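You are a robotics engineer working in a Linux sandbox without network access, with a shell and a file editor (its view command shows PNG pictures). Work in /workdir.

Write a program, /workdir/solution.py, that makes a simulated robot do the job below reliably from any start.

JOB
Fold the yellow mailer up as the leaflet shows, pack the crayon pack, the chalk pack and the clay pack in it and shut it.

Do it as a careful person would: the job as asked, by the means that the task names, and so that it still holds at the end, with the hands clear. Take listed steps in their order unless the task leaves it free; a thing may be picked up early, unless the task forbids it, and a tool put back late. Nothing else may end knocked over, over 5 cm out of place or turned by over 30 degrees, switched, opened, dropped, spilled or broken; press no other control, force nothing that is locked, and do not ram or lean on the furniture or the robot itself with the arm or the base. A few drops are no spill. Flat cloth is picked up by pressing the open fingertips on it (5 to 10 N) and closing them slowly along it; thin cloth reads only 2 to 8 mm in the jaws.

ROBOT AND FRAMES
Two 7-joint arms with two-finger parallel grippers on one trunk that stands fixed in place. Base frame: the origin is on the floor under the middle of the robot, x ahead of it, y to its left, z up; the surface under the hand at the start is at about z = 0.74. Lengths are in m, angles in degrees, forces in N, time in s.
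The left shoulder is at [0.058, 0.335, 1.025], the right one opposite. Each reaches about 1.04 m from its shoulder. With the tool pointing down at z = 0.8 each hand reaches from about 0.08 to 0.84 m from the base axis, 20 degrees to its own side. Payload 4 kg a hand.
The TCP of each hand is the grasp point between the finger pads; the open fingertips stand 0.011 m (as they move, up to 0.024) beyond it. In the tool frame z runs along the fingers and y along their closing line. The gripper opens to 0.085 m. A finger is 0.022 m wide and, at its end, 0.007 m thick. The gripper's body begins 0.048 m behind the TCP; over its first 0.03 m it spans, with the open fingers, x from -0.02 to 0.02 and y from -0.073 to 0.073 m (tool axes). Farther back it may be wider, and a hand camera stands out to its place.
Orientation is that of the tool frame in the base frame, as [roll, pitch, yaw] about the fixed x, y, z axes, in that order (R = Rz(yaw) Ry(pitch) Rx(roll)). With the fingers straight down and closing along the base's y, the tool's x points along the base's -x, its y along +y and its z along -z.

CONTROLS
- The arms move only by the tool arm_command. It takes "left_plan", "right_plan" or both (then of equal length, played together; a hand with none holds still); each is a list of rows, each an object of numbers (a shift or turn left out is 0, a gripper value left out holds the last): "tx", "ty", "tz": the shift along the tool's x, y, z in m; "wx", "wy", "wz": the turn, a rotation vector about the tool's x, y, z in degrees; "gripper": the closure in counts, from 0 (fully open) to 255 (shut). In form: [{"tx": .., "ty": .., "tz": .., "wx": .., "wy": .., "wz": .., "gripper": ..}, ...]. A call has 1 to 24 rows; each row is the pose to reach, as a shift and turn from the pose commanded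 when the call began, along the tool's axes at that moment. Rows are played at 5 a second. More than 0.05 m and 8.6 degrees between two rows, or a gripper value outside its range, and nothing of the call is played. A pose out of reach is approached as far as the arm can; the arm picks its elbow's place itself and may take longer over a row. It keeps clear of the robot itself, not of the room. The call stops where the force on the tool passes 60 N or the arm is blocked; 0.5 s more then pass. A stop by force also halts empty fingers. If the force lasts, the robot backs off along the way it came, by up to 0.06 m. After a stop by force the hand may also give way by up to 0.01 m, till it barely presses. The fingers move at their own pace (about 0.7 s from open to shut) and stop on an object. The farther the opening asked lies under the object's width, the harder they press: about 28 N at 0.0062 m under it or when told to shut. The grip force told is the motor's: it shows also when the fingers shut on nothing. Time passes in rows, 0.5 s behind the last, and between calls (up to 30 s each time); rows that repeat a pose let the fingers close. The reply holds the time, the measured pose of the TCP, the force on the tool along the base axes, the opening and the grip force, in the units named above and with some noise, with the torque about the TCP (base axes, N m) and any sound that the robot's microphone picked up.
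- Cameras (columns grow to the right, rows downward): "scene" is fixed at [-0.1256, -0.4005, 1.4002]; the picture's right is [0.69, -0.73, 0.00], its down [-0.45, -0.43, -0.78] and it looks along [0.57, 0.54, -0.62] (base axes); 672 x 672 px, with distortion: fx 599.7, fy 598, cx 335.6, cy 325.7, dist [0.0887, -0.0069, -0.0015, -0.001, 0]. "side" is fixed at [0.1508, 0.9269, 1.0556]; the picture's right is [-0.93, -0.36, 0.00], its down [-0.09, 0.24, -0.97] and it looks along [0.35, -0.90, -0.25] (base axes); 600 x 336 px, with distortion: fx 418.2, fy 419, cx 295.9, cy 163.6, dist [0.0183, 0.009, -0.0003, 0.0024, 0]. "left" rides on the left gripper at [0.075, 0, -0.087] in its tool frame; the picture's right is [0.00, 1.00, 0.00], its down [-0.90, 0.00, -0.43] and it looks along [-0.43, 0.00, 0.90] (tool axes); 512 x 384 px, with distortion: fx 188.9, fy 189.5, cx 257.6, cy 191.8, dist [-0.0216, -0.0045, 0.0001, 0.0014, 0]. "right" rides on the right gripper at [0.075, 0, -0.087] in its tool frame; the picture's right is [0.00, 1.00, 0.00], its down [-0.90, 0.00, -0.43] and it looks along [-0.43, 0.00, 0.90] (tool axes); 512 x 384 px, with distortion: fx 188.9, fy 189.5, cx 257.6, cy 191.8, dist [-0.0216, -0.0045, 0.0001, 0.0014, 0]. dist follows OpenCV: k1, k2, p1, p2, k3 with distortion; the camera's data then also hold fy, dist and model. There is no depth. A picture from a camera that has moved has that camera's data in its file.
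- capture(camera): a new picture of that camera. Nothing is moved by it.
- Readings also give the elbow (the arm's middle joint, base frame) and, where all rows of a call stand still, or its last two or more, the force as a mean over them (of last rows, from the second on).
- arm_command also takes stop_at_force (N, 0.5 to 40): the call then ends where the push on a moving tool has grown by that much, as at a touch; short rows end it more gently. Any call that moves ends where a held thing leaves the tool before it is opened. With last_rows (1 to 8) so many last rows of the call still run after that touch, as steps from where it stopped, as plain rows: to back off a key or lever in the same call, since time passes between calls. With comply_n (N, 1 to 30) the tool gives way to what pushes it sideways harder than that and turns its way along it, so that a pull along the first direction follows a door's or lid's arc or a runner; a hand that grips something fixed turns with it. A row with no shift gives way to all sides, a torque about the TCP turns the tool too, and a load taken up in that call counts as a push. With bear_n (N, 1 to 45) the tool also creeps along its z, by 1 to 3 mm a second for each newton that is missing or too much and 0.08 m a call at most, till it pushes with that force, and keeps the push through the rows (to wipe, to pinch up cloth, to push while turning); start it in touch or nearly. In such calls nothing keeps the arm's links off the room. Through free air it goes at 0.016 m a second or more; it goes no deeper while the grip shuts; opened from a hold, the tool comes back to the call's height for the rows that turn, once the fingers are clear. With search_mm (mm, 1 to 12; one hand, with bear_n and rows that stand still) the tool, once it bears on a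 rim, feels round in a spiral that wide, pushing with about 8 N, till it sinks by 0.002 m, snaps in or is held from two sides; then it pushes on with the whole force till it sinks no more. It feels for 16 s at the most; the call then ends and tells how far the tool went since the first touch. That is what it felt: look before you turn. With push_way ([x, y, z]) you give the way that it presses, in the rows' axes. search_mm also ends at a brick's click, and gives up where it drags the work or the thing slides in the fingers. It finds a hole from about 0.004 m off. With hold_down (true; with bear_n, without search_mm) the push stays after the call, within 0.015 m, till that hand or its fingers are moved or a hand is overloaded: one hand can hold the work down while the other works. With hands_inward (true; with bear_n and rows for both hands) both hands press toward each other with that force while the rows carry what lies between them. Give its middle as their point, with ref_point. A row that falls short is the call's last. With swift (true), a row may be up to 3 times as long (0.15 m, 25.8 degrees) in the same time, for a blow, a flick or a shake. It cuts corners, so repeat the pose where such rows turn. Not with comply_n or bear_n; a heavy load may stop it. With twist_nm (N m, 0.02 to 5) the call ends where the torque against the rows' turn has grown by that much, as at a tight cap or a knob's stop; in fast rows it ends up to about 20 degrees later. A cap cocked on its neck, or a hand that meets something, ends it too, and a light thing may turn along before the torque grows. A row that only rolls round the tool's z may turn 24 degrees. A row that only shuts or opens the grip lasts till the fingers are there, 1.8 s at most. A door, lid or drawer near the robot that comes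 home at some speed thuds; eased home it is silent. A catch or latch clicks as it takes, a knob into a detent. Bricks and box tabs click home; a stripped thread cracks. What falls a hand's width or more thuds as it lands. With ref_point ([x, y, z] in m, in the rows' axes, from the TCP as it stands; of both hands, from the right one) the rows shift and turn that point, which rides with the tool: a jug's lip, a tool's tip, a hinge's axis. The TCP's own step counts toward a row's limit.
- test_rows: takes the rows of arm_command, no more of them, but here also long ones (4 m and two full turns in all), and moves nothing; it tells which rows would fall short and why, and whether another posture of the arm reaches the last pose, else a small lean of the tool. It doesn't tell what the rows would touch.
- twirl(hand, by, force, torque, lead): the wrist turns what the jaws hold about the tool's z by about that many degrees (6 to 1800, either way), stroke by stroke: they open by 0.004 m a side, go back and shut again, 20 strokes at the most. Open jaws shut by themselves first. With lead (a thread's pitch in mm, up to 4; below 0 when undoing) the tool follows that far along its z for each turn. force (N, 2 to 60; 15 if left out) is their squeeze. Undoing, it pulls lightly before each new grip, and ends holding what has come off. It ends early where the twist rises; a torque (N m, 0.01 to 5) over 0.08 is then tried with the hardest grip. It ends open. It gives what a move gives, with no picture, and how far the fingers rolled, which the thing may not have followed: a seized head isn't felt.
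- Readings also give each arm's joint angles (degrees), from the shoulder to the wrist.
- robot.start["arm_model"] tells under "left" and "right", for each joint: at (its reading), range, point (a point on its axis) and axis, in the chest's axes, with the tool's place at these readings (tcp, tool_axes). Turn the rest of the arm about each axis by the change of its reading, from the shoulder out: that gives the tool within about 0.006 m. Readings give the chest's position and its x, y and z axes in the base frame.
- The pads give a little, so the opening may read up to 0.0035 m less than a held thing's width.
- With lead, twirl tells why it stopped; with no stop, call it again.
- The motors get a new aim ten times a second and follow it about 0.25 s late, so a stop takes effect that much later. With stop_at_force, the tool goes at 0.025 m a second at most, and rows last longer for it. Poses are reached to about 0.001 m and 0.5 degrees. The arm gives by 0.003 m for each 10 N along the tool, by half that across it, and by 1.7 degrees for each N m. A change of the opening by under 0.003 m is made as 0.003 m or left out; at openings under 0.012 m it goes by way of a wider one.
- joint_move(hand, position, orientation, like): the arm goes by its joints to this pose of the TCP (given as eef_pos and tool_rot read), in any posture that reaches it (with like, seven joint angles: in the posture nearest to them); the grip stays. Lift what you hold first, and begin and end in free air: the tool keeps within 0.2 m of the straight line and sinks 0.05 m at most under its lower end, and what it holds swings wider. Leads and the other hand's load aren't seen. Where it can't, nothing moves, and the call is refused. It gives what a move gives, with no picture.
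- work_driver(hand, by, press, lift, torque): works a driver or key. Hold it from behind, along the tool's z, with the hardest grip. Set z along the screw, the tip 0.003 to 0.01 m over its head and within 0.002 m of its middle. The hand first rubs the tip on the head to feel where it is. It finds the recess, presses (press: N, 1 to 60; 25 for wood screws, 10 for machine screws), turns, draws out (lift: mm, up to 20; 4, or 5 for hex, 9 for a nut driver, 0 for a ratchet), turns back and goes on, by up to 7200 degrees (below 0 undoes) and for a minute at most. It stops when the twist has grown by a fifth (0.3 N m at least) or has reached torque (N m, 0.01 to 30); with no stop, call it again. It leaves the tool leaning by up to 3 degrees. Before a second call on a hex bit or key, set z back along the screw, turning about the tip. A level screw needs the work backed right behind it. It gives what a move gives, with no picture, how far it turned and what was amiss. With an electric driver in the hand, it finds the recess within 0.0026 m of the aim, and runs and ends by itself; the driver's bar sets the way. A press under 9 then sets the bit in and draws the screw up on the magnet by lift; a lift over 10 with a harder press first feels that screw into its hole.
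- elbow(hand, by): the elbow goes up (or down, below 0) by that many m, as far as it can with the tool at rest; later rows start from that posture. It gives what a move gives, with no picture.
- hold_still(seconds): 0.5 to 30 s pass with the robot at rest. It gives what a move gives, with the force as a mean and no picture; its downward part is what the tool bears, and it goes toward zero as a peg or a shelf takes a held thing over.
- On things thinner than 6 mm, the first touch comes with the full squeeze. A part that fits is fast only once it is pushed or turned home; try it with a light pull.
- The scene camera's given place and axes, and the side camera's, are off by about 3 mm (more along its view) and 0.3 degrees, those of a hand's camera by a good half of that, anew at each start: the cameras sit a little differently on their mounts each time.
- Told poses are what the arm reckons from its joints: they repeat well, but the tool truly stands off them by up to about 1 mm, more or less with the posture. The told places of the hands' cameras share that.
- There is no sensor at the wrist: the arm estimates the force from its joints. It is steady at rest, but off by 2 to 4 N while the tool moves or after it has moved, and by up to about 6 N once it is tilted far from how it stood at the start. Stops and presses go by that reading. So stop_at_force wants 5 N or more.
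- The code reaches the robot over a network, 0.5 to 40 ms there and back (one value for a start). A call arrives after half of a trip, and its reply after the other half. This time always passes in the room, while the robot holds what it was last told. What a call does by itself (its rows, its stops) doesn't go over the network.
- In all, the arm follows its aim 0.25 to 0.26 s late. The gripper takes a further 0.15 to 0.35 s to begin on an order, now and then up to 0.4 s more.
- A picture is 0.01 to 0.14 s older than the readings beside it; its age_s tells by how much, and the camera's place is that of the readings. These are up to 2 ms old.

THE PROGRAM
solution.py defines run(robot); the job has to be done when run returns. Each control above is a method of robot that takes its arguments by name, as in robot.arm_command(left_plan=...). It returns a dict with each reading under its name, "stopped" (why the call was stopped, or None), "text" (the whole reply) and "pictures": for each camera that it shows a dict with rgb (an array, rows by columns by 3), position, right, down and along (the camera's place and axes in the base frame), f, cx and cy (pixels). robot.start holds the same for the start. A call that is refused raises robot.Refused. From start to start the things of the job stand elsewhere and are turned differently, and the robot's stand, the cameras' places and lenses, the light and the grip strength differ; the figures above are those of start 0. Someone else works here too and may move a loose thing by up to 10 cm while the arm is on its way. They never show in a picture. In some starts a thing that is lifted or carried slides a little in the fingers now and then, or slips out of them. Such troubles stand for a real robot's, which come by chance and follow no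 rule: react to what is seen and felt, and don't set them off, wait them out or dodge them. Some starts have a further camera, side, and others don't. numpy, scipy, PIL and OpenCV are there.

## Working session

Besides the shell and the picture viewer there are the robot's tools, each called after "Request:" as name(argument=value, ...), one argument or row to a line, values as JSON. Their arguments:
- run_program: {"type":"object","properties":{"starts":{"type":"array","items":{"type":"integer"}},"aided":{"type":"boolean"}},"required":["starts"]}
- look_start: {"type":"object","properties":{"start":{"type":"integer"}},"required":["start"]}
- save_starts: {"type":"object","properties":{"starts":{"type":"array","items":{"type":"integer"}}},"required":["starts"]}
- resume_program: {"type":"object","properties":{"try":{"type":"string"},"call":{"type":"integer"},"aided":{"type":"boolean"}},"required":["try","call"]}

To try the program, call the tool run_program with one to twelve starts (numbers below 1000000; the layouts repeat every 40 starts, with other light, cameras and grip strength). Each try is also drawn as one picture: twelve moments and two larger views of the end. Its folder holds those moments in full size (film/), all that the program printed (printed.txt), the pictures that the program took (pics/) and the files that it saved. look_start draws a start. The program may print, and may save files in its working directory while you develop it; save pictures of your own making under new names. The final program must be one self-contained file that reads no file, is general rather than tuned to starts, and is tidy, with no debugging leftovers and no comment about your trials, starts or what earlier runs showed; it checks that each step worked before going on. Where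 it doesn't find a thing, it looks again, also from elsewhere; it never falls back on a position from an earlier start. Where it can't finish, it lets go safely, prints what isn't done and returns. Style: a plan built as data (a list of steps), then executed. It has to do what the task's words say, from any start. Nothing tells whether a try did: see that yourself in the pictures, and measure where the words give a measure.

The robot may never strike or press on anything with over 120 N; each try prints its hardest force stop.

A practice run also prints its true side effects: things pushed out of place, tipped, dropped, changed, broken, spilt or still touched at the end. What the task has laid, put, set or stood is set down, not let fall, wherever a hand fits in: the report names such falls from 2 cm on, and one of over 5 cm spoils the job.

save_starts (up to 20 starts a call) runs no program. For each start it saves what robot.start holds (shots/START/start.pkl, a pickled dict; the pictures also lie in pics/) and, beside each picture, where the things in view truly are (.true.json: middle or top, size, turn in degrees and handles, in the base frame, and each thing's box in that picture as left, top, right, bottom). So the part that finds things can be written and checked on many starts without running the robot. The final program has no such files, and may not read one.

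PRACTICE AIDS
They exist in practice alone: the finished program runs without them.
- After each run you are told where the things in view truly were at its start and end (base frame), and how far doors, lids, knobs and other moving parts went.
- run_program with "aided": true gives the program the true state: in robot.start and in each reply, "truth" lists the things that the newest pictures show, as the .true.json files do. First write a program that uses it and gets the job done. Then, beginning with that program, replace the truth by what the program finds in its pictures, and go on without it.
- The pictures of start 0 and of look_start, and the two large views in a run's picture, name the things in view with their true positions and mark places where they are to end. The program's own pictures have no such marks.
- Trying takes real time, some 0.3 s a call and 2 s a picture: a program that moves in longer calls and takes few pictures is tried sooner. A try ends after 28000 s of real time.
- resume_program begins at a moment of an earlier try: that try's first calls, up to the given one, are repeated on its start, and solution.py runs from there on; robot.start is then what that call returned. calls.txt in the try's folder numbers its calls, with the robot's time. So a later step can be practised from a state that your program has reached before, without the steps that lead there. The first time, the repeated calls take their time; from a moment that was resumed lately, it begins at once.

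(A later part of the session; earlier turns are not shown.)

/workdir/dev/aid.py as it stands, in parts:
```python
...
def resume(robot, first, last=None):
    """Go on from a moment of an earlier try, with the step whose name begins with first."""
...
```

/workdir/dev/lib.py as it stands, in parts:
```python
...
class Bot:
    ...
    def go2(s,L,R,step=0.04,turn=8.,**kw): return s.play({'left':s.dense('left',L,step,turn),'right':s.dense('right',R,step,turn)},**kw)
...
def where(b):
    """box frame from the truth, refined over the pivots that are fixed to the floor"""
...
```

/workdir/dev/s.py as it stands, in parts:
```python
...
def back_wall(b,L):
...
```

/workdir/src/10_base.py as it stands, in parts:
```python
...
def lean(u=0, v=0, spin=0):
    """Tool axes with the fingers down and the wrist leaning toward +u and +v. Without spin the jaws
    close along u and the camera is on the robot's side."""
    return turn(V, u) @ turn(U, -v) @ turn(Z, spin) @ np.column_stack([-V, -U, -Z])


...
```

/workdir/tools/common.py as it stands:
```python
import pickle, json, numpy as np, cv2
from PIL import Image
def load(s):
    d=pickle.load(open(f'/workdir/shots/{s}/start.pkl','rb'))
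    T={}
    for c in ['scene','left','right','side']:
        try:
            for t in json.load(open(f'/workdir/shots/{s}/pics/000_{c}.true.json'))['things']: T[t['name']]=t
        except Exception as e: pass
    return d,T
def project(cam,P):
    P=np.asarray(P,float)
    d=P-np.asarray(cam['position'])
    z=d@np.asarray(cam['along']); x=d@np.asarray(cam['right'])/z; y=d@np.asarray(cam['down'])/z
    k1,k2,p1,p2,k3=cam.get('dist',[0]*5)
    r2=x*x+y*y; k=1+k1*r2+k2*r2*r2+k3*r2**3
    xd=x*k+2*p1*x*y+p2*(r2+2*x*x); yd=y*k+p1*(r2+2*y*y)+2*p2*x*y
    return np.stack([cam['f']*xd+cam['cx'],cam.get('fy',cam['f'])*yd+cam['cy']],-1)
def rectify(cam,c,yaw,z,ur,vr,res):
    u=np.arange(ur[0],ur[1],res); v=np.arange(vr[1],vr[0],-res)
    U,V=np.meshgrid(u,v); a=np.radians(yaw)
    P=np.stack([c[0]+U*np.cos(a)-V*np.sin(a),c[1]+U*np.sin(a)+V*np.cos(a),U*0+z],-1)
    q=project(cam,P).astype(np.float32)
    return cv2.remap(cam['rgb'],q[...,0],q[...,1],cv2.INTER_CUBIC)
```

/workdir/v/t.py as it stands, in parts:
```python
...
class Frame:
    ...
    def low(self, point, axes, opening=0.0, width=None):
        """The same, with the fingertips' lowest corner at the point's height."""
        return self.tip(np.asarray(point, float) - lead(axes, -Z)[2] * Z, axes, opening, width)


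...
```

```bash
cd /workdir; cat src/70_sides.py src/75_pack.py src/80_lid.py src/90_plan.py
```

```text
# ---------------------------------------------------------------- the side walls

def side_hold(cell, s):
    return cell.hold_floor(s, cell.box.low([s * 190, -50, 150], lean(s * 20)))


def raise_walls(cell):
    """Folding the ears has drawn the front and back walls outward; push both up again."""
    box, axes = cell.box, lean(20)

    def lead_finger(*points, step=40):
        cell.move("right", *[box.tip(point, axes) for point in points], step=step)

    release = side_hold(cell, 1)
    lead_finger((100, -120, 110), (68, -115, 38))
    lead_finger((68, -57, 38), step=15)
    lead_finger((68, -78, 38), step=4)
    lead_finger((68, -90, 100), (190, -50, 170), (215, 60, 170), (205, 160, 130), (122, 160, 98))
    lead_finger((122, 100, 98), (122, 55, 108), step=20)
    lead_finger((122, 100, 104), step=8)
    lead_finger((215, 100, 140), (215, 0, 150))
    cell.move("left", *release)


def roll_side(cell, s):
    """Raise a side and roll its inner wall over the ears; on the way back, crease its narrow top."""
    box, hand, out = cell.box, SIDE[s], s * U
    hinge = vec(s * 93.4, -12, HALF_CARD)

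    def at(u, z, tilt=32):
        return box.tip([s * u, -12, z], lean(s * tilt, -6))

    def behind_flap(outer, flap, radius, tilt=32):
        axes, push = lean(s * tilt, -6), raised(out, flap + 90)
        point = hinge + 66 * raised(out, outer) + radius * raised(out, flap)
        return box.tip(point - push * (thickness(axes, push) + HALF_CARD), axes)

    def on_top(outer, top, inner, tilt, deeper=3):
        flap = outer + top + inner
        point = hinge + 59.1 * raised(out, outer) + 6.7 * raised(out, outer + top) + 8 * raised(out, flap)
        point += (HALF_CARD - deeper) * raised(out, flap - 90) + 7 * raised(out, 180 - tilt)
        return box.tip(point, lean(s * tilt, -6))

    release = side_hold(cell, s)
    cell.move(hand, at(240, 60), at(236, 6))
    cell.move(hand, at(222, 6), at(218, 9), at(214, 14), at(209, 19), at(200, 21), at(185, 22),
              behind_flap(2, 81, 17), step=12)
    cell.move(hand, *[behind_flap(*stage) for stage in ((10, 90, 16), (20, 100, 16), (32, 112, 15), (45, 125, 15),
                                                        (60, 140, 16), (75, 155, 17), (86, 166, 18, 26))], step=12)
    cell.move(hand, at(77, 68, 20), at(75, 62, 18), at(74, 56, 18), step=4)
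    cell.move(hand, on_top(88, 80, 34, 20), on_top(75, 88, 24, 24), on_top(60, 100, 12, 28, 4),
              on_top(48, 112, 2, 32, 6), *[on_top(38, 124, -8, 35, 8)] * 3, step=5)
    cell.move(hand, on_top(42, 80, 10, 35, 0), on_top(42, 60, 20, 35, -8), at(170, 110, 35), step=8)
    cell.move(SIDE[-s], *release)


def pinch_ears(cell, s):
    """Take both ears of a side by their tips and draw them down, which stands the front and back walls
    upright. The hand keeps its hold."""
    box, hand = cell.box, SIDE[s]

    def at(z, opening=0.3):
        return box.tip([s * 90, 0.5, z], lean(0, -10), opening)

    def height():
        return cell.fingertips(hand)[2] - TABLE

    cell.move(hand, at(130, 22), at(65, 22))
    cell.move(hand, at(21, 22), step=20)
    cell.move(hand, *[at(21)] * 7)
    walls = (cell.fold["front wall"] + cell.fold["back wall"]) / 2
    goal, z = height() - (86 - walls) / 1.15, 17
    for _ in range(8):
        if height() - goal < 0.8 or cell.felt(hand)[2] > 48:
            break
        z -= np.clip(height() - goal, 1.5, 5)
        cell.move(hand, at(z), step=2)
    return [at(height() - 1), *[at(height() - 1, 20)] * 5, at(70, 20), at(130, 20)]


def lock_side(cell, s):
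    """Close the rolled side over the ears between the jaws, slide its tab into the floor's slot and
    press its top flat. The first side needs the walls held upright from the other."""
    box, hand, out = cell.box, SIDE[s], s * U

    def astride(outer, radius, tilt, width, opening=None, back=0):
        axes = lean(s * tilt, -6)
        point = vec(s * 93.4, -12, HALF_CARD) + radius * raised(out, outer) + HALF_CARD * raised(out, outer - 90)
        point += width / 2 * raised(out, 180 - tilt) - back * axes[:, 2]
        return box.tip(point, axes, width if opening is None else opening, width)

    def on_wall(z, opening):
        return astride(90, z, 0, 9.5, opening)

    def on_top(z):
        return box.tip([s * 89.5, -12, z], lean(0, -6))

    if cell.fold[f"{SIDE[-s]} outer wall"] < 80:
        release = pinch_ears(cell, -s)
    else:
        release = side_hold(cell, s)
    clicks = cell.clicks
    cell.move(hand, astride(30, 58, 55, 52, back=60))
    cell.move(hand, astride(30, 56, 55, 52), step=12)
    cell.move(hand, astride(50, 52, 48, 50), astride(70, 48, 40, 46), astride(88, 42, 30, 40), step=12)
    cell.move(hand, astride(90, 34, 20, 38), astride(90, 24, 10, 36), astride(90, 13, 2, 35), step=8)
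    for width in (26, 20, 15, 11):
        cell.move(hand, *[astride(90, 13, 0, width)] * 3)
    cell.move(hand, *[on_wall(13, 6)] * 4)
    cell.move(hand, on_wall(1, 6), step=3)
    if cell.clicks == clicks:
        cell.move(hand, *[on_wall(1, 3)] * 3, on_wall(-11, 3), step=3)
    cell.move(hand, on_wall(11, 6), *[on_wall(11, 20)] * 4, step=5)
    cell.move(hand, on_wall(80, 20), *[on_wall(76, 0)] * 4, step=20)
    cell.move(hand, on_top(64), *[on_top(49)] * 2, step=5)
    cell.move(hand, on_top(70), step=6)
    cell.move(hand, on_top(130))
    cell.move(SIDE[-s], *release, step=20)


# ---------------------------------------------------------------- packing

CARRYING = lean(0, -22)
GRIP = 38


def over_pack(frame, u, z, opening, v=0):
    return frame.low([u, v + 3, z], CARRYING, opening, width=0)


def search_pack(cell, name):
    pack = cell.find(name, cell.pictures)
    for u, v in ((330, 40), (330, -60), (330, 140), (480, 40)):
        if pack and pack.misfit < 4:
            break
        cell.move("right", cell.box.tip([u, v, 290], UPRIGHT))
        pack = cell.find(name, [cell.capture("right")])
    if not pack:
        raise Trouble(f"the {name} is nowhere to be seen")
    return pack


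def grasp_frame(pack):
    """Of the two ways round, the one that the right wrist can turn to."""
    return Frame(pack.frame.x, pack.frame.y, pack.frame.yaw % 180 - 180 - 180 * (pack.frame.yaw % 180 > 100))


def pick_pack(cell, name):
    pack = search_pack(cell, name)
    for _ in range(4):
        frame = grasp_frame(pack)
        cell.move("right", over_pack(frame, 0, 130, 62))
        pack = cell.find(name, [cell.capture("right")]) or search_pack(cell, name)
        if np.hypot(pack.frame.x - frame.x, pack.frame.y - frame.y) < 12:
            break
    frame = grasp_frame(pack)
    cell.move("right", over_pack(frame, 0, pack.base + 30, 62))
    cell.capture("right")
    cell.move("right", over_pack(frame, 0, pack.base + 4, 62), step=12)
    cell.move("right", *[over_pack(frame, 0, pack.base + 4, GRIP)] * 4)
    cell.move("right", over_pack(frame, 0, pack.base + 25, GRIP), step=12)
    cell.capture("right")
    if not GRIP + 1.5 < cell.opening("right") < PACK_WIDTH + 4:
        raise Trouble(f"the {name} isn't between the jaws")
    cell.move("right", over_pack(frame, 0, 95, GRIP))


def put_pack(cell, name, s):
    """Lay a pack in the mailer. One for a side is set down near the middle, where the jaws have room,
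    and pushed over; the middle one is let go just above the floor, between the others."""
    box, u = cell.box, 20 * s
    cell.move("left", box.tip([-200, -25, 290], UPRIGHT))
    pick_pack(cell, name)
    cell.move("right", over_pack(box, 170, 100, GRIP, -70), over_pack(box, u / 2, 90, GRIP, -70))
    cell.capture("right")
    if cell.opening("right") < GRIP + 1.5:
        raise Trouble(f"the {name} has slipped out")
    z = 7.3 if s else 15.5
    cell.move("right", over_pack(box, u / 2, 80, GRIP))
    cell.move("right", over_pack(box, u / 2, 50, GRIP), over_pack(box, u, 25, GRIP), step=20)
    cell.move("right", over_pack(box, u, z, GRIP), step=6)
    cell.move("right", *[over_pack(box, u, z, 50)] * 3)
    cell.move("right", over_pack(box, u, 30, 50), step=12)
    if s:
        cell.move("right", *[over_pack(box, -u, 30, 0)] * 3)
        cell.move("right", over_pack(box, -u, 6, 0), *[over_pack(box, 20 * s, 6, 0)] * 2, over_pack(box, 0, 8, 0), step=12)
    cell.move("right", over_pack(box, 0, 70, 50 * (s == 0)), over_pack(box, 0, 100, 50 * (s == 0), -70),
              over_pack(box, 150, 200, 0, -70))


def is_packed(cell, name):
    pack = cell.find(name, cell.pictures)
    return bool(pack) and cell.inside(pack.frame.origin)


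# ---------------------------------------------------------------- wings, tuck flap and lid

LID_HINGE, LID_LENGTH = vec(0, 49, 60.4), 94.5


def forward(angle):
    """The upward direction, tipped toward the front wall."""
    return raised(-V, 90 - angle)


def lid_angle(cell):
    return cell.fold["back wall"] + cell.fold["lid"] - 90


def on_flap(lid, flap, radius):
    return LID_HINGE + LID_LENGTH * forward(lid) + radius * forward(lid + flap)


def fold_wing(cell, s):
    """Sweep a wing of the standing lid round its hinge; the lid gives way a little meanwhile."""
    box, hand, rest = cell.box, SIDE[s], lid_angle(cell)

    def at(angle, radius=38, dz=0, deeper=0, load=1):
        lid = rest + load * np.interp(angle, [0, 15, 90, 165, 180], [0, 9, 0, -10, -13])
        inward = forward(lid + 90)
        along, push = s * cos(angle) * U + sin(angle) * inward, -s * sin(angle) * U + cos(angle) * inward
        axes = lean(s * np.interp(angle, [0, 90, 170], [26, 30, 22]), np.interp(angle, [0, 90, 170], [0, -12, -25]))
        point = LID_HINGE + s * 82 * U + 48 * forward(lid) + radius * along + dz * Z
        return box.tip(point - push * (thickness(axes, push) + HALF_CARD - deeper), axes)

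    release = side_hold(cell, s)
    cell.move(hand, at(0, 130, 40, -5), at(0, 110, 20, -22), at(0, 38, 0, -16))
    cell.move(hand, *[at(a, deeper=np.interp(a, [0, 120, 180], [2, 3, 4])) for a in [*range(0, 181, 10), 180, 180]])
    cell.move(hand, *[at(a, load=(a - 75) / 105) for a in range(168, 71, -12)], at(72, 70, 20, -6, load=0))
    cell.move(SIDE[-s], *release)


def fold_tuck(cell):
    """Press on the edge of the tuck flap, along the lid, till the flap has buckled past square."""
    box, rest, start = cell.box, lid_angle(cell), cell.fold["tuck flap"]

    def at(flap, force=0, lid=13, back=0):
        axes = lean(0, -np.interp(flap, [20, 60, 110], [5, 14, 32]))
        return box.tip(on_flap(lid, flap, 54) - back * axes[:, 2] - 0.5 * force * forward(lid), axes)

    cell.move("left", box.tip([-220, -20, 250], UPRIGHT))
    cell.move("right", box.tip([30, -20, 280], UPRIGHT), at(start, lid=rest, back=50), at(start, lid=rest, back=8))
    cell.move("right", at(start, lid=rest), at(start, 8, rest + 1), at(start, 14, rest + 6), step=4)
    cell.move("right", *[at(flap, min(22, 6.5 / sin(flap)), np.interp(flap, [start, start + 12], [rest + 6, 13]))
                         for flap in [*np.linspace(start, 110, 19)[1:], 110, 110]])
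    cell.move("right", *[at(flap, lid=(flap - 45) / 5) for flap in range(100, 44, -11)], at(45, lid=0, back=30),
              box.tip([30, -20, 280], UPRIGHT))


def shut_lid(cell):
    """Squeeze lid and tuck flap into a V between the jaws, carry them down till the flap is behind the
    front wall, let the flap go and press the lid home."""
    box, rest, start = cell.box, lid_angle(cell), cell.fold["tuck flap"]
    bite, folded = 30, 122
    narrow = 2 * bite * cos(folded / 2) + 2 * HALF_CARD * sin(folded / 2)

    def jaws(point, tilt, width, deeper):
        # Leaning back, the arm reaches only if it also leans to its own side.
        aside = np.interp(tilt, [-10, 20], [0, 16])
        point = point + (deeper - 11 * sin(aside)) * lean(0, tilt)[:, 2] + 29 * sin(aside) * U
        return box.tip(point, turn(U, -tilt) @ lean(aside, 0, -90), width)

    def by_flap(lid, flap, tilt, width, deeper):
        point = on_flap(lid, flap, bite) - HALF_CARD * forward(lid + flap + 90) + width / 2 * forward(-90 - tilt)
        return jaws(point, tilt, width, deeper)

    def by_lid(lid, tilt, width, deeper=2.5):
        point = LID_HINGE + (LID_LENGTH - bite) * forward(lid) - HALF_CARD * forward(lid + 90)
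        return jaws(point - width / 2 * forward(-90 - tilt), tilt, width, deeper)

    def on_lid(z):
        return box.tip([0, -32, z], lean(0, -8, -90))

    cell.move("left", box.tip([-260, -60, 250], UPRIGHT))
    cell.move("right", box.tip([150, -25, 270], lean(0, 0, -90)), by_flap(rest, start, 6, 66, -50))
    cell.move("right", by_flap(rest, start, 20, 66, -6), step=20)
    cell.move("right", *[by_flap(rest + (10 - rest) * k, start + (folded - start) * k, 20,
                                 66 + (narrow - 66) * k ** 2, 2.5 * k) for k in [*np.linspace(0, 1, 11), 1]], step=20)
    for first, last in ((10, 45), (45, 56), (56, 66)):
        cell.move("right", *[by_lid(lid, 90 - folded / 2 - lid, narrow) for lid in np.arange(last, first, -3.5)[::-1]],
                  step=20)
    cell.move("right", *[by_lid(66, -36, width) for width in (38, 44, 50, 56, 56, 56)], step=20)
    cell.move("right", *[by_lid(lid, -36, 56) for lid in (70, 74, 78, 82, 86, 88, 88)], step=20)
    cell.move("right", *[by_lid(lid, -36, 56, 0) for lid in range(84, 63, -4)], by_lid(64, -36, 56, -60), step=20)
    cell.move("right", on_lid(140), on_lid(110))
    cell.move("right", on_lid(64), *[on_lid(50)] * 3, on_lid(62), step=5)
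    cell.move("right", on_lid(130))


# ---------------------------------------------------------------- the plan

Step = namedtuple("Step", "name act arguments likely check")
# act(cell, *arguments) does the step; likely holds the angles at which creases should then rest;
# check(cell) tells from the newest look whether the step is done.


def placing(name, berth):
    return Step(name, drag, (berth,), {}, lambda cell: lies_in(cell, berth))


def folding(name, act, arguments, goals, also=None):
    """goals gives each crease its least, likely and greatest angle; also, other creases that move."""
    likely = {**(also or {}), **{crease: angles[1] for crease, angles in goals.items()}}
    return Step(name, act, arguments, likely,
                lambda cell: all(low <= cell.fold[crease] <= high for crease, (low, _, high) in goals.items()))


def packing(name, s):
    return Step(f"pack the {name}", put_pack, (name, s), {}, lambda cell: is_packed(cell, name))


PLAN = [
    placing("lay the blank straight", FOR_LIFTING),
    *[folding(f"crease the {side} inner wall", lift_side, (s,), {f"{side} inner wall": (13, 20, 60)})
      for s, side in SIDE.items()],
    folding("crease the tuck flap", lift_tuck, (), {"tuck flap": (13, 19, 60)}),
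    placing("bring the front wall onto the table", FOR_WALLS),
    folding("crease the front wall", lift_front, (), {"front wall": (11, 17, 60)}),
    folding("fold the front wall up", fold_front, (), {"front wall": (68, 78, 100)}),
    folding("fold the back wall up", fold_back, (), {"back wall": (68, 78, 100)}, {"lid": 0}),
    placing("bring the mailer within reach", FOR_SIDES),
    *[folding(f"fold the {side} {wall} ear in", fold_ear, (s, wall), {f"{side} {wall} ear": (78, 90, 110)},
              {f"{wall} wall": 68}) for s, side in SIDE.items() for wall in ("front", "back")],
    folding("push the walls upright", raise_walls, (), {"front wall": (72, 76, 92), "back wall": (72, 76, 92)}),
    *[step for s, side in SIDE.items() for step in (
        folding(f"roll the {side} side over", roll_side, (s,), {f"{side} inner wall": (35, 55, 110)},
                {f"{side} outer wall": 40, f"{side} wall top": 60}),
        folding(f"lock the {side} side", lock_side, (s,), {f"{side} outer wall": (84, 90, 96)},
                {f"{side} wall top": 93, f"{side} inner wall": 86, "front wall": 88, "back wall": 88}))],
    *[folding(f"fold the {side} wing in", fold_wing, (s,), {f"{side} lid wing": (80, 90, 110)}, {"lid": 0})
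      for s, side in SIDE.items()],
    packing("crayon pack", -1),
    packing("chalk pack", 1),
    packing("clay pack", 0),
    folding("fold the tuck flap", fold_tuck, (), {"tuck flap": (48, 58, 90)}, {"lid": 0}),
    folding("shut the lid", shut_lid, (), {"lid": (86, 91, 97)}, {"tuck flap": 88}),
]
ATTEMPTS = 3


def carry_out(cell, step):
    """Do a step and look whether it worked; try again where it didn't."""
    for cell.attempt in range(ATTEMPTS):
        if step.check(cell):
            return
        try:
            step.act(cell, *step.arguments)
        except Trouble as trouble:
            print(f"Trouble with '{step.name}': {trouble}")
            cell.let_go()
        cell.look(step.likely)
    if not step.check(cell):
        raise Trouble(f"'{step.name}' didn't work in {ATTEMPTS} attempts")


def run(robot):
    cell, steps = Cell(robot), list(PLAN)
    try:
        take_posture(cell)
        survey(cell)
        cell.look({})
        while steps:
            carry_out(cell, steps[0])
            print("Done:", steps.pop(0).name)
    except Trouble as trouble:
        cell.let_go()
        print(f"Stopped: {trouble}. Not done: {'; '.join(step.name for step in steps)}.")
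```

```bash
cd /workdir; cat dev/aid.py; cat tools/b.sh tools/g.sh tools/go.sh; cat v/m.py; wc -l tools/sim.py; nproc
```

```text
# ================= PRACTICE ADD-ON (never in the final file) =================
import pickle, time
np.set_printoptions(precision=1, suppress=True, linewidth=200)
AID = globals().get('AID', 'truth')   # 'truth': control by truth, 'vision': only log, 'sim': surrogate
TRUTH, LOG, NOW = {}, [], dict(step='start')
SHORT = {n: ''.join(w[0] for w in n.split()) for n in NAMES[1:]}
SHORT.update({'lid': 'lid', 'tuck flap': 'tuck'})
_call, _look, _capture, _carry, _init = Arms.call, Cell.look, Cell.capture, carry_out, Arms.__init__
def absorb(rep):
    tr = rep.get('truth')
    if tr:
        for t in (tr['things'] if isinstance(tr, dict) else tr): TRUTH[t['name']] = dict(t, at=rep['time'], n=len(LOG))
def init(self, robot): _init(self, robot); self.calls = 0; absorb(robot.start)
def call(self, control, **a):
    r = _call(self, control, **a); absorb(r); self.calls += 1
    if r.get('stopped') or 'click' in r['text'] or 'thud' in r['text'] or 'out of reach' in r['text']:
        print(f"   [{self.calls}]", ' | '.join(l[:150] for l in r['text'].split('\n') if any(k in l for k in ('stopped', 'heard', 'out of reach'))))
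    if control == 'arm_command':
        for h in HANDS: NOW['peak'] = max(NOW.get('peak', 0), np.linalg.norm(self.force(h)))
    return r
def true_state(cell, since):
    m = TRUTH['yellow mailer']; P = [[0, 0]]; Q = [m['centre'][:2]]
    for k, p in {'back wall': (0, 49), 'front wall': (0, -49), 'right outer wall': (93.4, 0), 'left outer wall': (-93.4, 0)}.items():
        t = TRUTH.get('yellow mailer ' + k)
        if t and t['at'] >= since and 'pivot' in t: P.append(p); Q.append(t['pivot'][:2])
    c = (np.array(Q) * 1000 - np.array(P) @ turn(Z, m['yaw'])[:2, :2].T).mean(0)
    f = [TRUTH['yellow mailer ' + n]['now'] if TRUTH.get('yellow mailer ' + n, {'at': -1})['at'] >= since else np.nan for n in NAMES[1:]]
    return np.array([*c, m['yaw'], *f])
def capture(self, hand):
    p = _capture(self, hand)
    LOG.append(dict(kind='pic', step=NOW['step'], hand=hand, data={**p.data, 'rgb': cv2.imencode('.png', np.asarray(p.data['rgb']))[1]}, mount=p.mount, tcp=tuple(self.measured(hand)), packs={k: TRUTH.get(k) for k in PACK_COLOURS}))
    return p
def look(self, likely):
    before = self.mailer; t0 = self.reading['time']; prior = before.changed(likely); q = 1; cpu = time.time()
    if AID == 'sim': self.mailer = prior; self.park(); seen = None
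    elif AID == 'truth':
        self.mailer = prior; self.park(); t0 = self.reading['time']; self.pictures = [self.capture(h) for h in HANDS]; seen, q = track(prior, self.pictures, likely)
    else: _look(self, likely); seen = self.mailer
    true = true_state(self, t0) if 'yellow mailer' in TRUTH else None
    LOG.append(dict(kind='look', step=NOW['step'], before=before.state, likely=dict(likely), true=true, seen=seen and seen.state, calls=self.calls))
    if AID != 'vision':
        s = np.where(np.isfinite(true), true, (seen or prior).state)
        if seen and q > 0.7 and np.abs(seen.state[:3] - true[:3]).max() < 2.5: s[:3] = seen.state[:3]
        self.mailer = Mailer(s)
    s = self.mailer.state; ref = true if true is not None else s
    print(f"[{self.calls} {self.reading['time']:.0f}s F{NOW.pop('peak', 0):.0f}] {NOW['step']}:", ref[:3], ' '.join(f"{SHORT[n]}={a:.0f}" for n, a, b in zip(NAMES[1:], ref[3:], before.state[3:]) if abs(a - b) > 2.5),
          *([f"| q{q:.2f}", (seen.state - true)[:3], ' '.join(f"{SHORT[n]}{d:+.0f}" for n, d in zip(NAMES[1:], (seen.state - true)[3:]) if abs(d) > 4)] if seen and true is not None else []), flush=True)
    if 'pack' in NOW['step']: print('    packs', *[np.r_[self.box.to_local(1000 * np.array(t['centre'])), wrap(t['yaw'] - self.box.yaw - 90, 180), t['tilt']].round() for t in map(TRUTH.get, PACK_COLOURS) if t])
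    if AID != 'sim': pickle.dump((LOG, self.table and vars(self.table)), open('log.pkl', 'wb'))
def carry_out(cell, step): NOW['step'] = step.name; _carry(cell, step)
Arms.call, Cell.look, Cell.capture, Arms.__init__ = call, look, capture, init
_print = print
def print(*a, **k):
    if a[0] != 'Done:': _print(*a, **k)
def resume(robot, first, last=None):
    """Go on from a moment of an earlier try, with the step whose name begins with first."""
    cell = Cell(robot); names = [s.name for s in PLAN]; i = next(k for k, n in enumerate(names) if n.startswith(first)); j = next(k for k, n in enumerate(names) if n.startswith(last)) + 1 if last else None
    f = {}
    for s in PLAN[:i]: f.update(s.likely)
    m = TRUTH['yellow mailer']; cell.mailer = Mailer([1000 * m['centre'][0], 1000 * m['centre'][1], m['yaw']] + [0] * 16).changed(f)
    cell.table = TableMap.__new__(TableMap); cell.table.edge = globals().get('EDGE', 230); cell.table.distance = np.full((290, 380), 99, np.float32); cell.table.distance[:, :int((globals().get('TRAY', -60) + 450) / 3)] = -9
    cell.mounts.update(globals().get('MOUNTS', {}))
    try:
        cell.look({})
        for s in PLAN[i:j]: carry_out(cell, s)
    except Trouble as t: cell.let_go(); print('Stopped:', t)
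    return cell
if AID == 'sim':
    def survey(cell):
        m = TRUTH['yellow mailer']; cell.mailer = Mailer([1000 * m['centre'][0], 1000 * m['centre'][1], m['yaw']] + [0] * 16)
    def find(self, name, pictures): t = TRUTH[name]; return Pack(Frame(1000 * t['centre'][0], 1000 * t['centre'][1], t['yaw'] + 90), 5, 0)
    Cell.find = find; Cell.capture = lambda s, h: None
#!/bin/bash
# tools/b.sh final | truth | vision [extra.py] : build solution.py from src/
cd /workdir
if [ "$1" = final ]; then cat src/*.py > solution.py; else (cat src/*.py; echo "AID='$1'"; cat dev/aid.py $2) > solution.py; fi
python3 -m py_compile solution.py
#!/bin/bash
# tools/g.sh START extra.py [lines] : surrogate run of src/ + dev/aid.py + extra.py
cd /workdir; (cat src/*.py; echo "AID='sim'"; cat dev/aid.py $2) > v/t_$$.py
python3 tools/sim.py $1 v/t_$$.py 2>&1 | sed -e "s/'//g" | cut -c1-200 | head -${3:-60}; rm v/t_$$.py
#!/bin/bash
# usage: tools/go.sh START [lines]  : surrogate run of dev/lib.py+dev/s.py+v/m.py
cd /workdir; cat dev/lib.py dev/s.py v/m.py > v/t.py
python3 tools/sim.py $1 v/t.py 2>&1 | sed -e "s/'//g" -e 's/left /l./g;s/right /r./g;s/ wall//g;s/ flap//g;s/lid wing/wing/g;s/, 0.74[0-9]*\]/]/' | grep -v "${SKIP:- tip }" | cut -c1-200 | head -${2:-40}
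SIM=dict(box=(0.36,0.215,-95),stiff=0.75)
def run(robot): resume(robot,'lay')
172 tools/sim.py
2
```

```bash
cd /workdir; cat > v/m.py <<'E'
SIM=dict(box=(0.385,0.215,-95),stiff=0.75,fold={'front wall':80,'tuck flap':19,'left inner wall':20,'right inner wall':20})
def run(robot):
    b=Bot(robot); L=where(b); b.go2([L.low([-40,120,120],lean())],[L.low([130,-90,130],lean(20,0)),L.low([160,0,130],lean(35,0))]); back_wall(b,L)
E
cat > v/m2.py <<'E'
SIM=dict(box=(0.385,0.215,-95),stiff=0.75,fold={'front wall':80,'tuck flap':19,'left inner wall':20,'right inner wall':20})
ATTEMPTS=1
def run(robot): resume(robot,'fold the back','fold the back')
E
(tools/go.sh 34 30 > v/o1.txt &  tools/g.sh 34 v/m2.py 30 > v/o2.txt; wait); cat v/o1.txt; echo; cat v/o2.txt; cat tools/sim.py | sed -n 95,172p
```

```text
   ## call 3 [] {r:wedge>r.inner: 2.8}
[6.0]  [0.3856, 0.2174] -95.2 0.0 {front: 80.0, tuck: 19.0, r.inner: 17.8, l.inner: 20.0}
[11.0]  [0.3855, 0.2175] -95.1 0.0 {back: 7.7, lid: 7.6, tuck: 27.6}
[13.1]  [0.3854, 0.2175] -95.1 0.0 {back: 38.4, lid: 12.3, tuck: 32.4}
[14.8] released [0.3854, 0.2175] -95.1 0.0 {back: 10.2, lid: -0.7, tuck: 18.0}
   ## call 11 [] {l:link>tuck: 3.2}
[19.4]  [0.3852, 0.2175] -95.0 0.0 {back: 43.2, lid: 52.1, tuck: 23.5}
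[21.1]  [0.3852, 0.2175] -95.0 0.0 {back: 82.9, lid: 59.0}
[22.8]  [0.3852, 0.2175] -95.0 0.0 {back: 34.9, lid: 131.6, tuck: 19.8, r.wing: 1.6}
[23.9]  [0.3852, 0.2175] -95.0 0.0 {front: 74.7, back: 44.3, lid: 134.7, tuck: 16.4}
[24.8]  [0.3853, 0.2175] -95.1 0.0 {front: 59.3, back: 51.8, tuck: 2.8, r.wing: 4.0}
[25.7]  [0.3854, 0.2175] -95.1 0.0 {front: 49.7, back: 57.8, tuck: -8.4}
[28.6] released [0.3854, 0.2176] -95.1 0.0 {front: 68.0, back: 40.3, lid: 74.1, tuck: 19.1, r.wing: 0.2}
sim 18 calls 31 s; real 8 hardest 32

[1 2s F0] start: [385. 215. -95.] 
   ## call 9 [] {l:link>tuck flap: 2.2}
   ## call 10 [] {l:link>tuck flap: 2.8}
[17 32s F49] fold the back wall up: [381.4 215.6 -93.8] bw=70 lid=9
sim 17 calls 32 s; real 10 hardest 49
        d=s.d; out=[]; f=d.body('floor'); R=f.xmat.reshape(3,3)
        def thing(n,b,e=(0,0,0)): R=b.xmat.reshape(3,3); return dict(name=n,centre=(b.xpos+[e[0]/1000,e[1]/1000,0]).round(4).tolist(),yaw=round(float(np.degrees(np.arctan2(R[1,0],R[0,0])))+e[2],1),tilt=round(float(np.degrees(np.arccos(min(1,R[2,2])))),1))
        out.append(thing('yellow mailer',f,s.err)); Re=rot([0,0,1],s.err[2])@R
        for n,a in zip(s.names,s.qa): out.append(dict(name='yellow mailer '+n,now=round(float(np.degrees(d.qpos[a])),1),pivot=(A(out[0]['centre'])+Re@A([*PAN[n][1],0])/1000).tolist()))
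        return out+[thing(n,d.body(n)) for n in ('crayon pack','chalk pack','clay pack')]
    def rep(s,stopped=None):
        r=dict(time=s.d.time,stopped=stopped,text='',pictures=s.start['pictures'],truth=s.truth())
        for h in s.arm:
            b=s.d.body(h+'tcp'); r.update({h+'_eef_pos':b.xpos.copy(),h+'_tool_rot':Rot.from_matrix(b.xmat.reshape(3,3)).as_euler('xyz',degrees=True),h+'_ft_force':s.force(h),h+'_ft_torque':[0,0,0],h+'_opening':2*s.d.qpos[s.hq[h]+6],h+'_joint angles':np.degrees(s.q[h]).round(1)})
        return r
    def arm_command(s,left_plan=None,right_plan=None,stop_at_force=None,**kw):
        s.n+=1; plans={h:p for h,p in (('left',left_plan),('right',right_plan)) if p}; base=dict(s.pose); msg=set(); s.touch={}; stopped=None; f0={h:s.force(h) for h in plans}; arms=1e9
        for i in range(len(next(iter(plans.values())))):
            J={}; n=20
            for h,pl in plans.items():
                r=pl[i]; p0,R0=base[h]; p=p0+R0@A([r.get(k,0) for k in('tx','ty','tz')]); R=R0@Rot.from_rotvec(np.radians([r.get(k,0) for k in('wx','wy','wz')])).as_matrix()
                step=np.linalg.norm(p-s.pose[h][0]); w=logR(s.pose[h][1].T@R)
                if step>0.0501 or np.degrees(np.linalg.norm(w))>(24 if np.hypot(w[0],w[1])<1e-3 else 8.61): raise s.Refused('row too long')
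                if stop_at_force: n=max(n,int(step/0.025*100))
                s.q[h],e=s.arm[h].ik(p,R,s.q[h],push=0.15); s.pose[h]=(p,R)
                if 'gripper' in r: s.aim[h]=42.6*(1-r['gripper']/255)-(2 if r['gripper']>=255 else 0)
                mg=np.degrees(np.minimum(s.q[h]-s.arm[h].lo,s.arm[h].hi-s.q[h]))
                if e>1e-3: msg.add(f'{h} UNREACHABLE j{mg.argmin()+1}')
                elif mg.min()<4: msg.add(f'{h} near limit j{mg.argmin()+1}')
                k=0 if h=='left' else 10; J[h]=(k,s.d.ctrl[k:k+6].copy(),s.joints(h,p,R))
            segs=[np.vstack([np.linspace(P[a],P[b],8) for a,b in ((1,3),(3,5),(5,6))]) for P in (s.arm[h].fk(s.q[h])[2] for h in s.arm)]
            arms=min(arms,np.linalg.norm(segs[0][:,None]-segs[1],axis=2).min()*1000-95)
            for t in range(1,n+1):
                for k,a,b in J.values(): s.d.ctrl[k:k+6]=a+(b-a)*t/n
                s.tick()
                if t%5==0:
                    s.contacts()
                    for h in plans:
                        F=s.force(h); s.hard=max(s.hard,np.linalg.norm(F))
                        if np.linalg.norm(F)>60 or (stop_at_force and np.linalg.norm(F-f0[h])>stop_at_force): stopped=h+' force'
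                if stopped: break
            if stopped:
                for h,(k,a,b) in J.items():
                    s.d.ctrl[k:k+6]=s.d.qpos[s.hq[h]:s.hq[h]+6]; B=s.d.body(h+'tcp'); s.pose[h]=(B.xpos.copy(),B.xmat.reshape(3,3).copy())
                break
        for t in range(30): s.tick()
        s.contacts()
        if arms<10: msg.add('arms %.0f'%arms)
        odd={k:round(float(v),1) for k,v in s.touch.items() if not(':pad>' in k and k[6:8] not in('l:','r:'))}
        if msg or odd: s.say('call',s.n,sorted(msg),odd)
        return s.rep(stopped)
    def capture(s,camera): s.n+=1; return s.rep()
    def hold_still(s,seconds):
        for t in range(int(seconds*100)): s.tick()
        return s.rep()
    def snap(s,tag='',views=((-60,30),),size=300,span=400,at=(0,0,0),hide=()):
        m,d=s.m,s.d; f=d.body('floor'); yaw=np.degrees(np.arctan2(f.xmat[3],f.xmat[0])); F=[]
        for g in range(1,m.ngeom):
            z=m.geom_size[g]
            if m.geom(g).name in hide: continue
            if m.geom_type[g]==mj.mjtGeom.mjGEOM_MESH: i=m.geom_dataid[g]; V=m.mesh_vert[m.mesh_vertadr[i]:m.mesh_vertadr[i]+m.mesh_vertnum[i]].astype(float)
            elif m.geom_type[g]==mj.mjtGeom.mjGEOM_BOX: V=A([(a,b,c) for a in(-1,1) for b in(-1,1) for c in(-1,1)])*z
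            else: V=A([(z[0]*np.cos(t),z[0]*np.sin(t),c*z[1]) for t in np.arange(12)*np.pi/6 for c in(-1,1)])
            V=V@d.geom_xmat[g].reshape(3,3).T+d.geom_xpos[g]; Hh=ConvexHull(V); F+=[(V[t],e[:3],m.geom_rgba[g,:3],g) for t,e in zip(Hh.simplices,Hh.equations)]
        for az,el in views:
            a,e=np.radians([az+yaw,el]); w=A([np.cos(a)*np.cos(e),np.sin(a)*np.cos(e),np.sin(e)]); r=A([-np.sin(a),np.cos(a),0]); M=A([r,-np.cross(w,r),w])*size/span*1000
            im=np.full((size,size,3),235,np.uint8); Z=np.full((size,size),-1e9); I=np.zeros((size,size),int); c=f.xpos+[0,0,0.06]+f.xmat.reshape(3,3)@A(at)/1000
            for V,n,col,g in F:
                if n@w<0.02: continue
                P=(V-c)@M.T+[size/2,size/2,0]; lo=np.clip(np.floor(P[:,:2].min(0)).astype(int),0,size); hi=np.clip(np.ceil(P[:,:2].max(0)).astype(int)+1,0,size)
                if (hi<=lo).any(): continue
                k=np.zeros((hi-lo)[::-1],np.uint8); cv2.fillConvexPoly(k,((P[:,:2]-lo)*16).astype(np.int32),1,shift=4); nn=M@n; Y,X=np.mgrid[lo[1]:hi[1],lo[0]:hi[0]]
                z=np.clip(P[0,2]-(nn[0]*(X-P[0,0])+nn[1]*(Y-P[0,1]))/nn[2],P[:,2].min(),P[:,2].max()); sl=np.s_[lo[1]:hi[1],lo[0]:hi[0]]; k=(k>0)&(z>Z[sl])
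                Z[sl][k]=z[k]; I[sl][k]=g; im[sl][k]=np.clip(col*255*(0.7+0.3*n@unit(w+[0,0,1]+0.6*r)),0,255)
            E=(I!=np.roll(I,1,0))|(I!=np.roll(I,1,1)); im[E]=im[E]//2; cv2.putText(im,str(tag),(3,13),0,0.45,(200,0,0)); s.pics.append(im)
    def save(s,cols=5):
        if s.pics:
            P=s.pics+[s.pics[0]*0]*(-len(s.pics)%cols); Image.fromarray(np.vstack([np.hstack(P[i:i+cols]) for i in range(0,len(P),cols)])).save('/workdir/v/s.png')
if __name__=='__main__':
    ns={}; exec(open(sys.argv[2] if len(sys.argv)>2 else '/workdir/solution.py').read(),ns); t=time.time()
    f=Sim(int(sys.argv[1]),**ns.get('SIM',{}))
    try: ns['run'](f)
    finally: f.save(); print('sim',f.n,'calls',round(f.d.time),'s; real',round(time.time()-t),'hardest',round(f.hard))
```

```bash
cd /workdir; ls runs | tr '\n' ' '; grep -h "back" runs/026_start34/printed.txt | cut -c1-170 | sed -e "s/'//g" | head -20; echo; grep -h "back" runs/022_start0/printed.txt | cut -c1-170 | sed -e "s/'//g"| head -12
```

```text
003_start3 004_start3 005_start3 006_start3 007_start3 008_start3 009_start3 010_start3 011_start16 012_start16 013_start16 014_start16 015_start16 016_start16 017_start16 018_start16 019_start16 020_start34 021_start34 022_start0 023_start0 023_start9 024_start34 025_start34 026_start34 027_start34 028_start34 029_start34 030_start34 031_start34 032_start34 033_start34 034_start34 035_start34 036_start34 037_start34 038_start34 039_start34 040_start34 041_start34 042_start34 043_start34 044_start34 045_start34 046_start34 047_start34 048_start34 049_start34 050_start34 051_start34 052_start34 053_start34 054_start34 055_start34 056_start34 057_start0 057_start15 057_start16 057_start2 057_start26 057_start27 057_start28 057_start39 057_start4 057_start5 057_start7 057_start8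 [124.5]  [0.375, 0.218, 0.742] -94.0 0 {lid: 8.0, tuck flap: 29.7, back wall: 7.1}
[126.9]  [0.375, 0.218, 0.742] -94.0 0 {lid: 13.9, back wall: 38.5}
[128.8] released [0.375, 0.218, 0.741] -94.0 0 {lid: 0.6, tuck flap: 19.4, back wall: 13.1}
[133.9]  [0.375, 0.218, 0.742] -94.0 0 {lid: 10.0, back wall: 74.8}
[135.8]  [0.375, 0.218, 0.742] -94.0 0 {lid: 7.6, back wall: 123.7}
[137.8]  [0.375, 0.218, 0.741] -94.0 0 {lid: 1.1, back wall: 128.1}
[139.1]  [0.375, 0.218, 0.741] -94.0 0 {back wall: 137.5, right back ear: -3.4, left back ear: -2.7}
[140.2]  [0.375, 0.218, 0.741] -94.0 0 {back wall: 141.8, right back ear: -9.3, left back ear: -9.1}
[141.4]  [0.375, 0.218, 0.741] -94.0 0 {back wall: 145.4, right back ear: -17.7, left back ear: -17.7}
[144.5] released [0.375, 0.218, 0.741] -94.0 0 {back wall: 78.7, right back ear: -5.5}
[153.6]  [0.427, 0.22, 0.741] -95.0 0 {left back ear: -5.5, left inner wall: 18.2}
[168.7]  [0.429, 0.22, 0.741] -95.0 0 {back wall: 75.2, right front ear: 56.9, front wall: 77.4}
[180.4]  [0.428, 0.22, 0.741] -95.0 0 {back wall: 78.5, right back ear: 57.4}
[183.1]  [0.428, 0.22, 0.741] -95.0 0 {back wall: 73.6, right back ear: 134.5}
[184.6]  [0.428, 0.22, 0.741] -95.0 0 {back wall: 48.2, right back ear: 172.0}
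[187.5] released [0.428, 0.22, 0.741] -95.0 0 {back wall: 58.1, right back ear: 88.8}
[211.3]  [0.429, 0.219, 0.741] -96.0 0 {back wall: 82.6, left back ear: 49.6}
[213.4]  [0.429, 0.219, 0.741] -96.0 0 {back wall: 72.0, left back ear: 145.0}
[215.0]  [0.43, 0.219, 0.741] -97.0 0 {back wall: 37.0, left back ear: 172.0}
[217.7] released [0.43, 0.219, 0.741] -97.0 0 {back wall: 57.0, left back ear: 90.3}

[67.2]  [0.352, 0.214, 0.742] -83.0 0 {lid: 7.3, back wall: 8.2, tuck flap: 26.6, front wall: 0.7}
[69.6]  [0.352, 0.214, 0.742] -83.0 0 {lid: 14.3, back wall: 36.7, tuck flap: 33.9, front wall: 0.7}
[71.7] released [0.352, 0.214, 0.742] -83.0 0 {lid: 0.6, back wall: 12.3, tuck flap: 20.4, front wall: 0.7}
[76.8]  [0.352, 0.214, 0.742] -83.0 0 {lid: 10.2, back wall: 74.2, tuck flap: 20.6, front wall: 0.7}
[78.7]  [0.352, 0.214, 0.742] -83.0 0 {lid: 7.9, back wall: 123.2, tuck flap: 20.6, front wall: 0.7}
[80.6]  [0.352, 0.214, 0.742] -83.0 0 {lid: 0.9, back wall: 126.7, tuck flap: 20.3, front wall: 0.7}
[82.0]  [0.352, 0.214, 0.742] -83.0 0 {lid: 0.9, back wall: 136.9, right back ear: -2.8, tuck flap: 20.3, left back ear: -2.1, front wall: 0.7}
[83.1]  [0.352, 0.214, 0.741] -83.0 0 {lid: 0.9, back wall: 141.4, right back ear: -8.4, tuck flap: 20.3, left back ear: -8.1, front wall: 0.7}
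[84.2]  [0.352, 0.214, 0.741] -83.0 0 {lid: 0.9, back wall: 145.0, right back ear: -16.6, tuck flap: 20.3, left back ear: -16.6, front wall: 0.7}
[87.4] released [0.352, 0.214, 0.742] -83.0 0 {lid: 0.6, back wall: 78.1, right back ear: -4.6, tuck flap: 20.2, front wall: 0.7}
[92.0] see [0.351, 0.214, 0.742] -83.0 0 {lid: 0.6, back wall: 77.9, right back ear: -4.6, tuck flap: 20.2}
[98.3]  [0.419, 0.221, 0.742] -93.0 0 {right back ear: -4.6, left back ear: -4.6}
```

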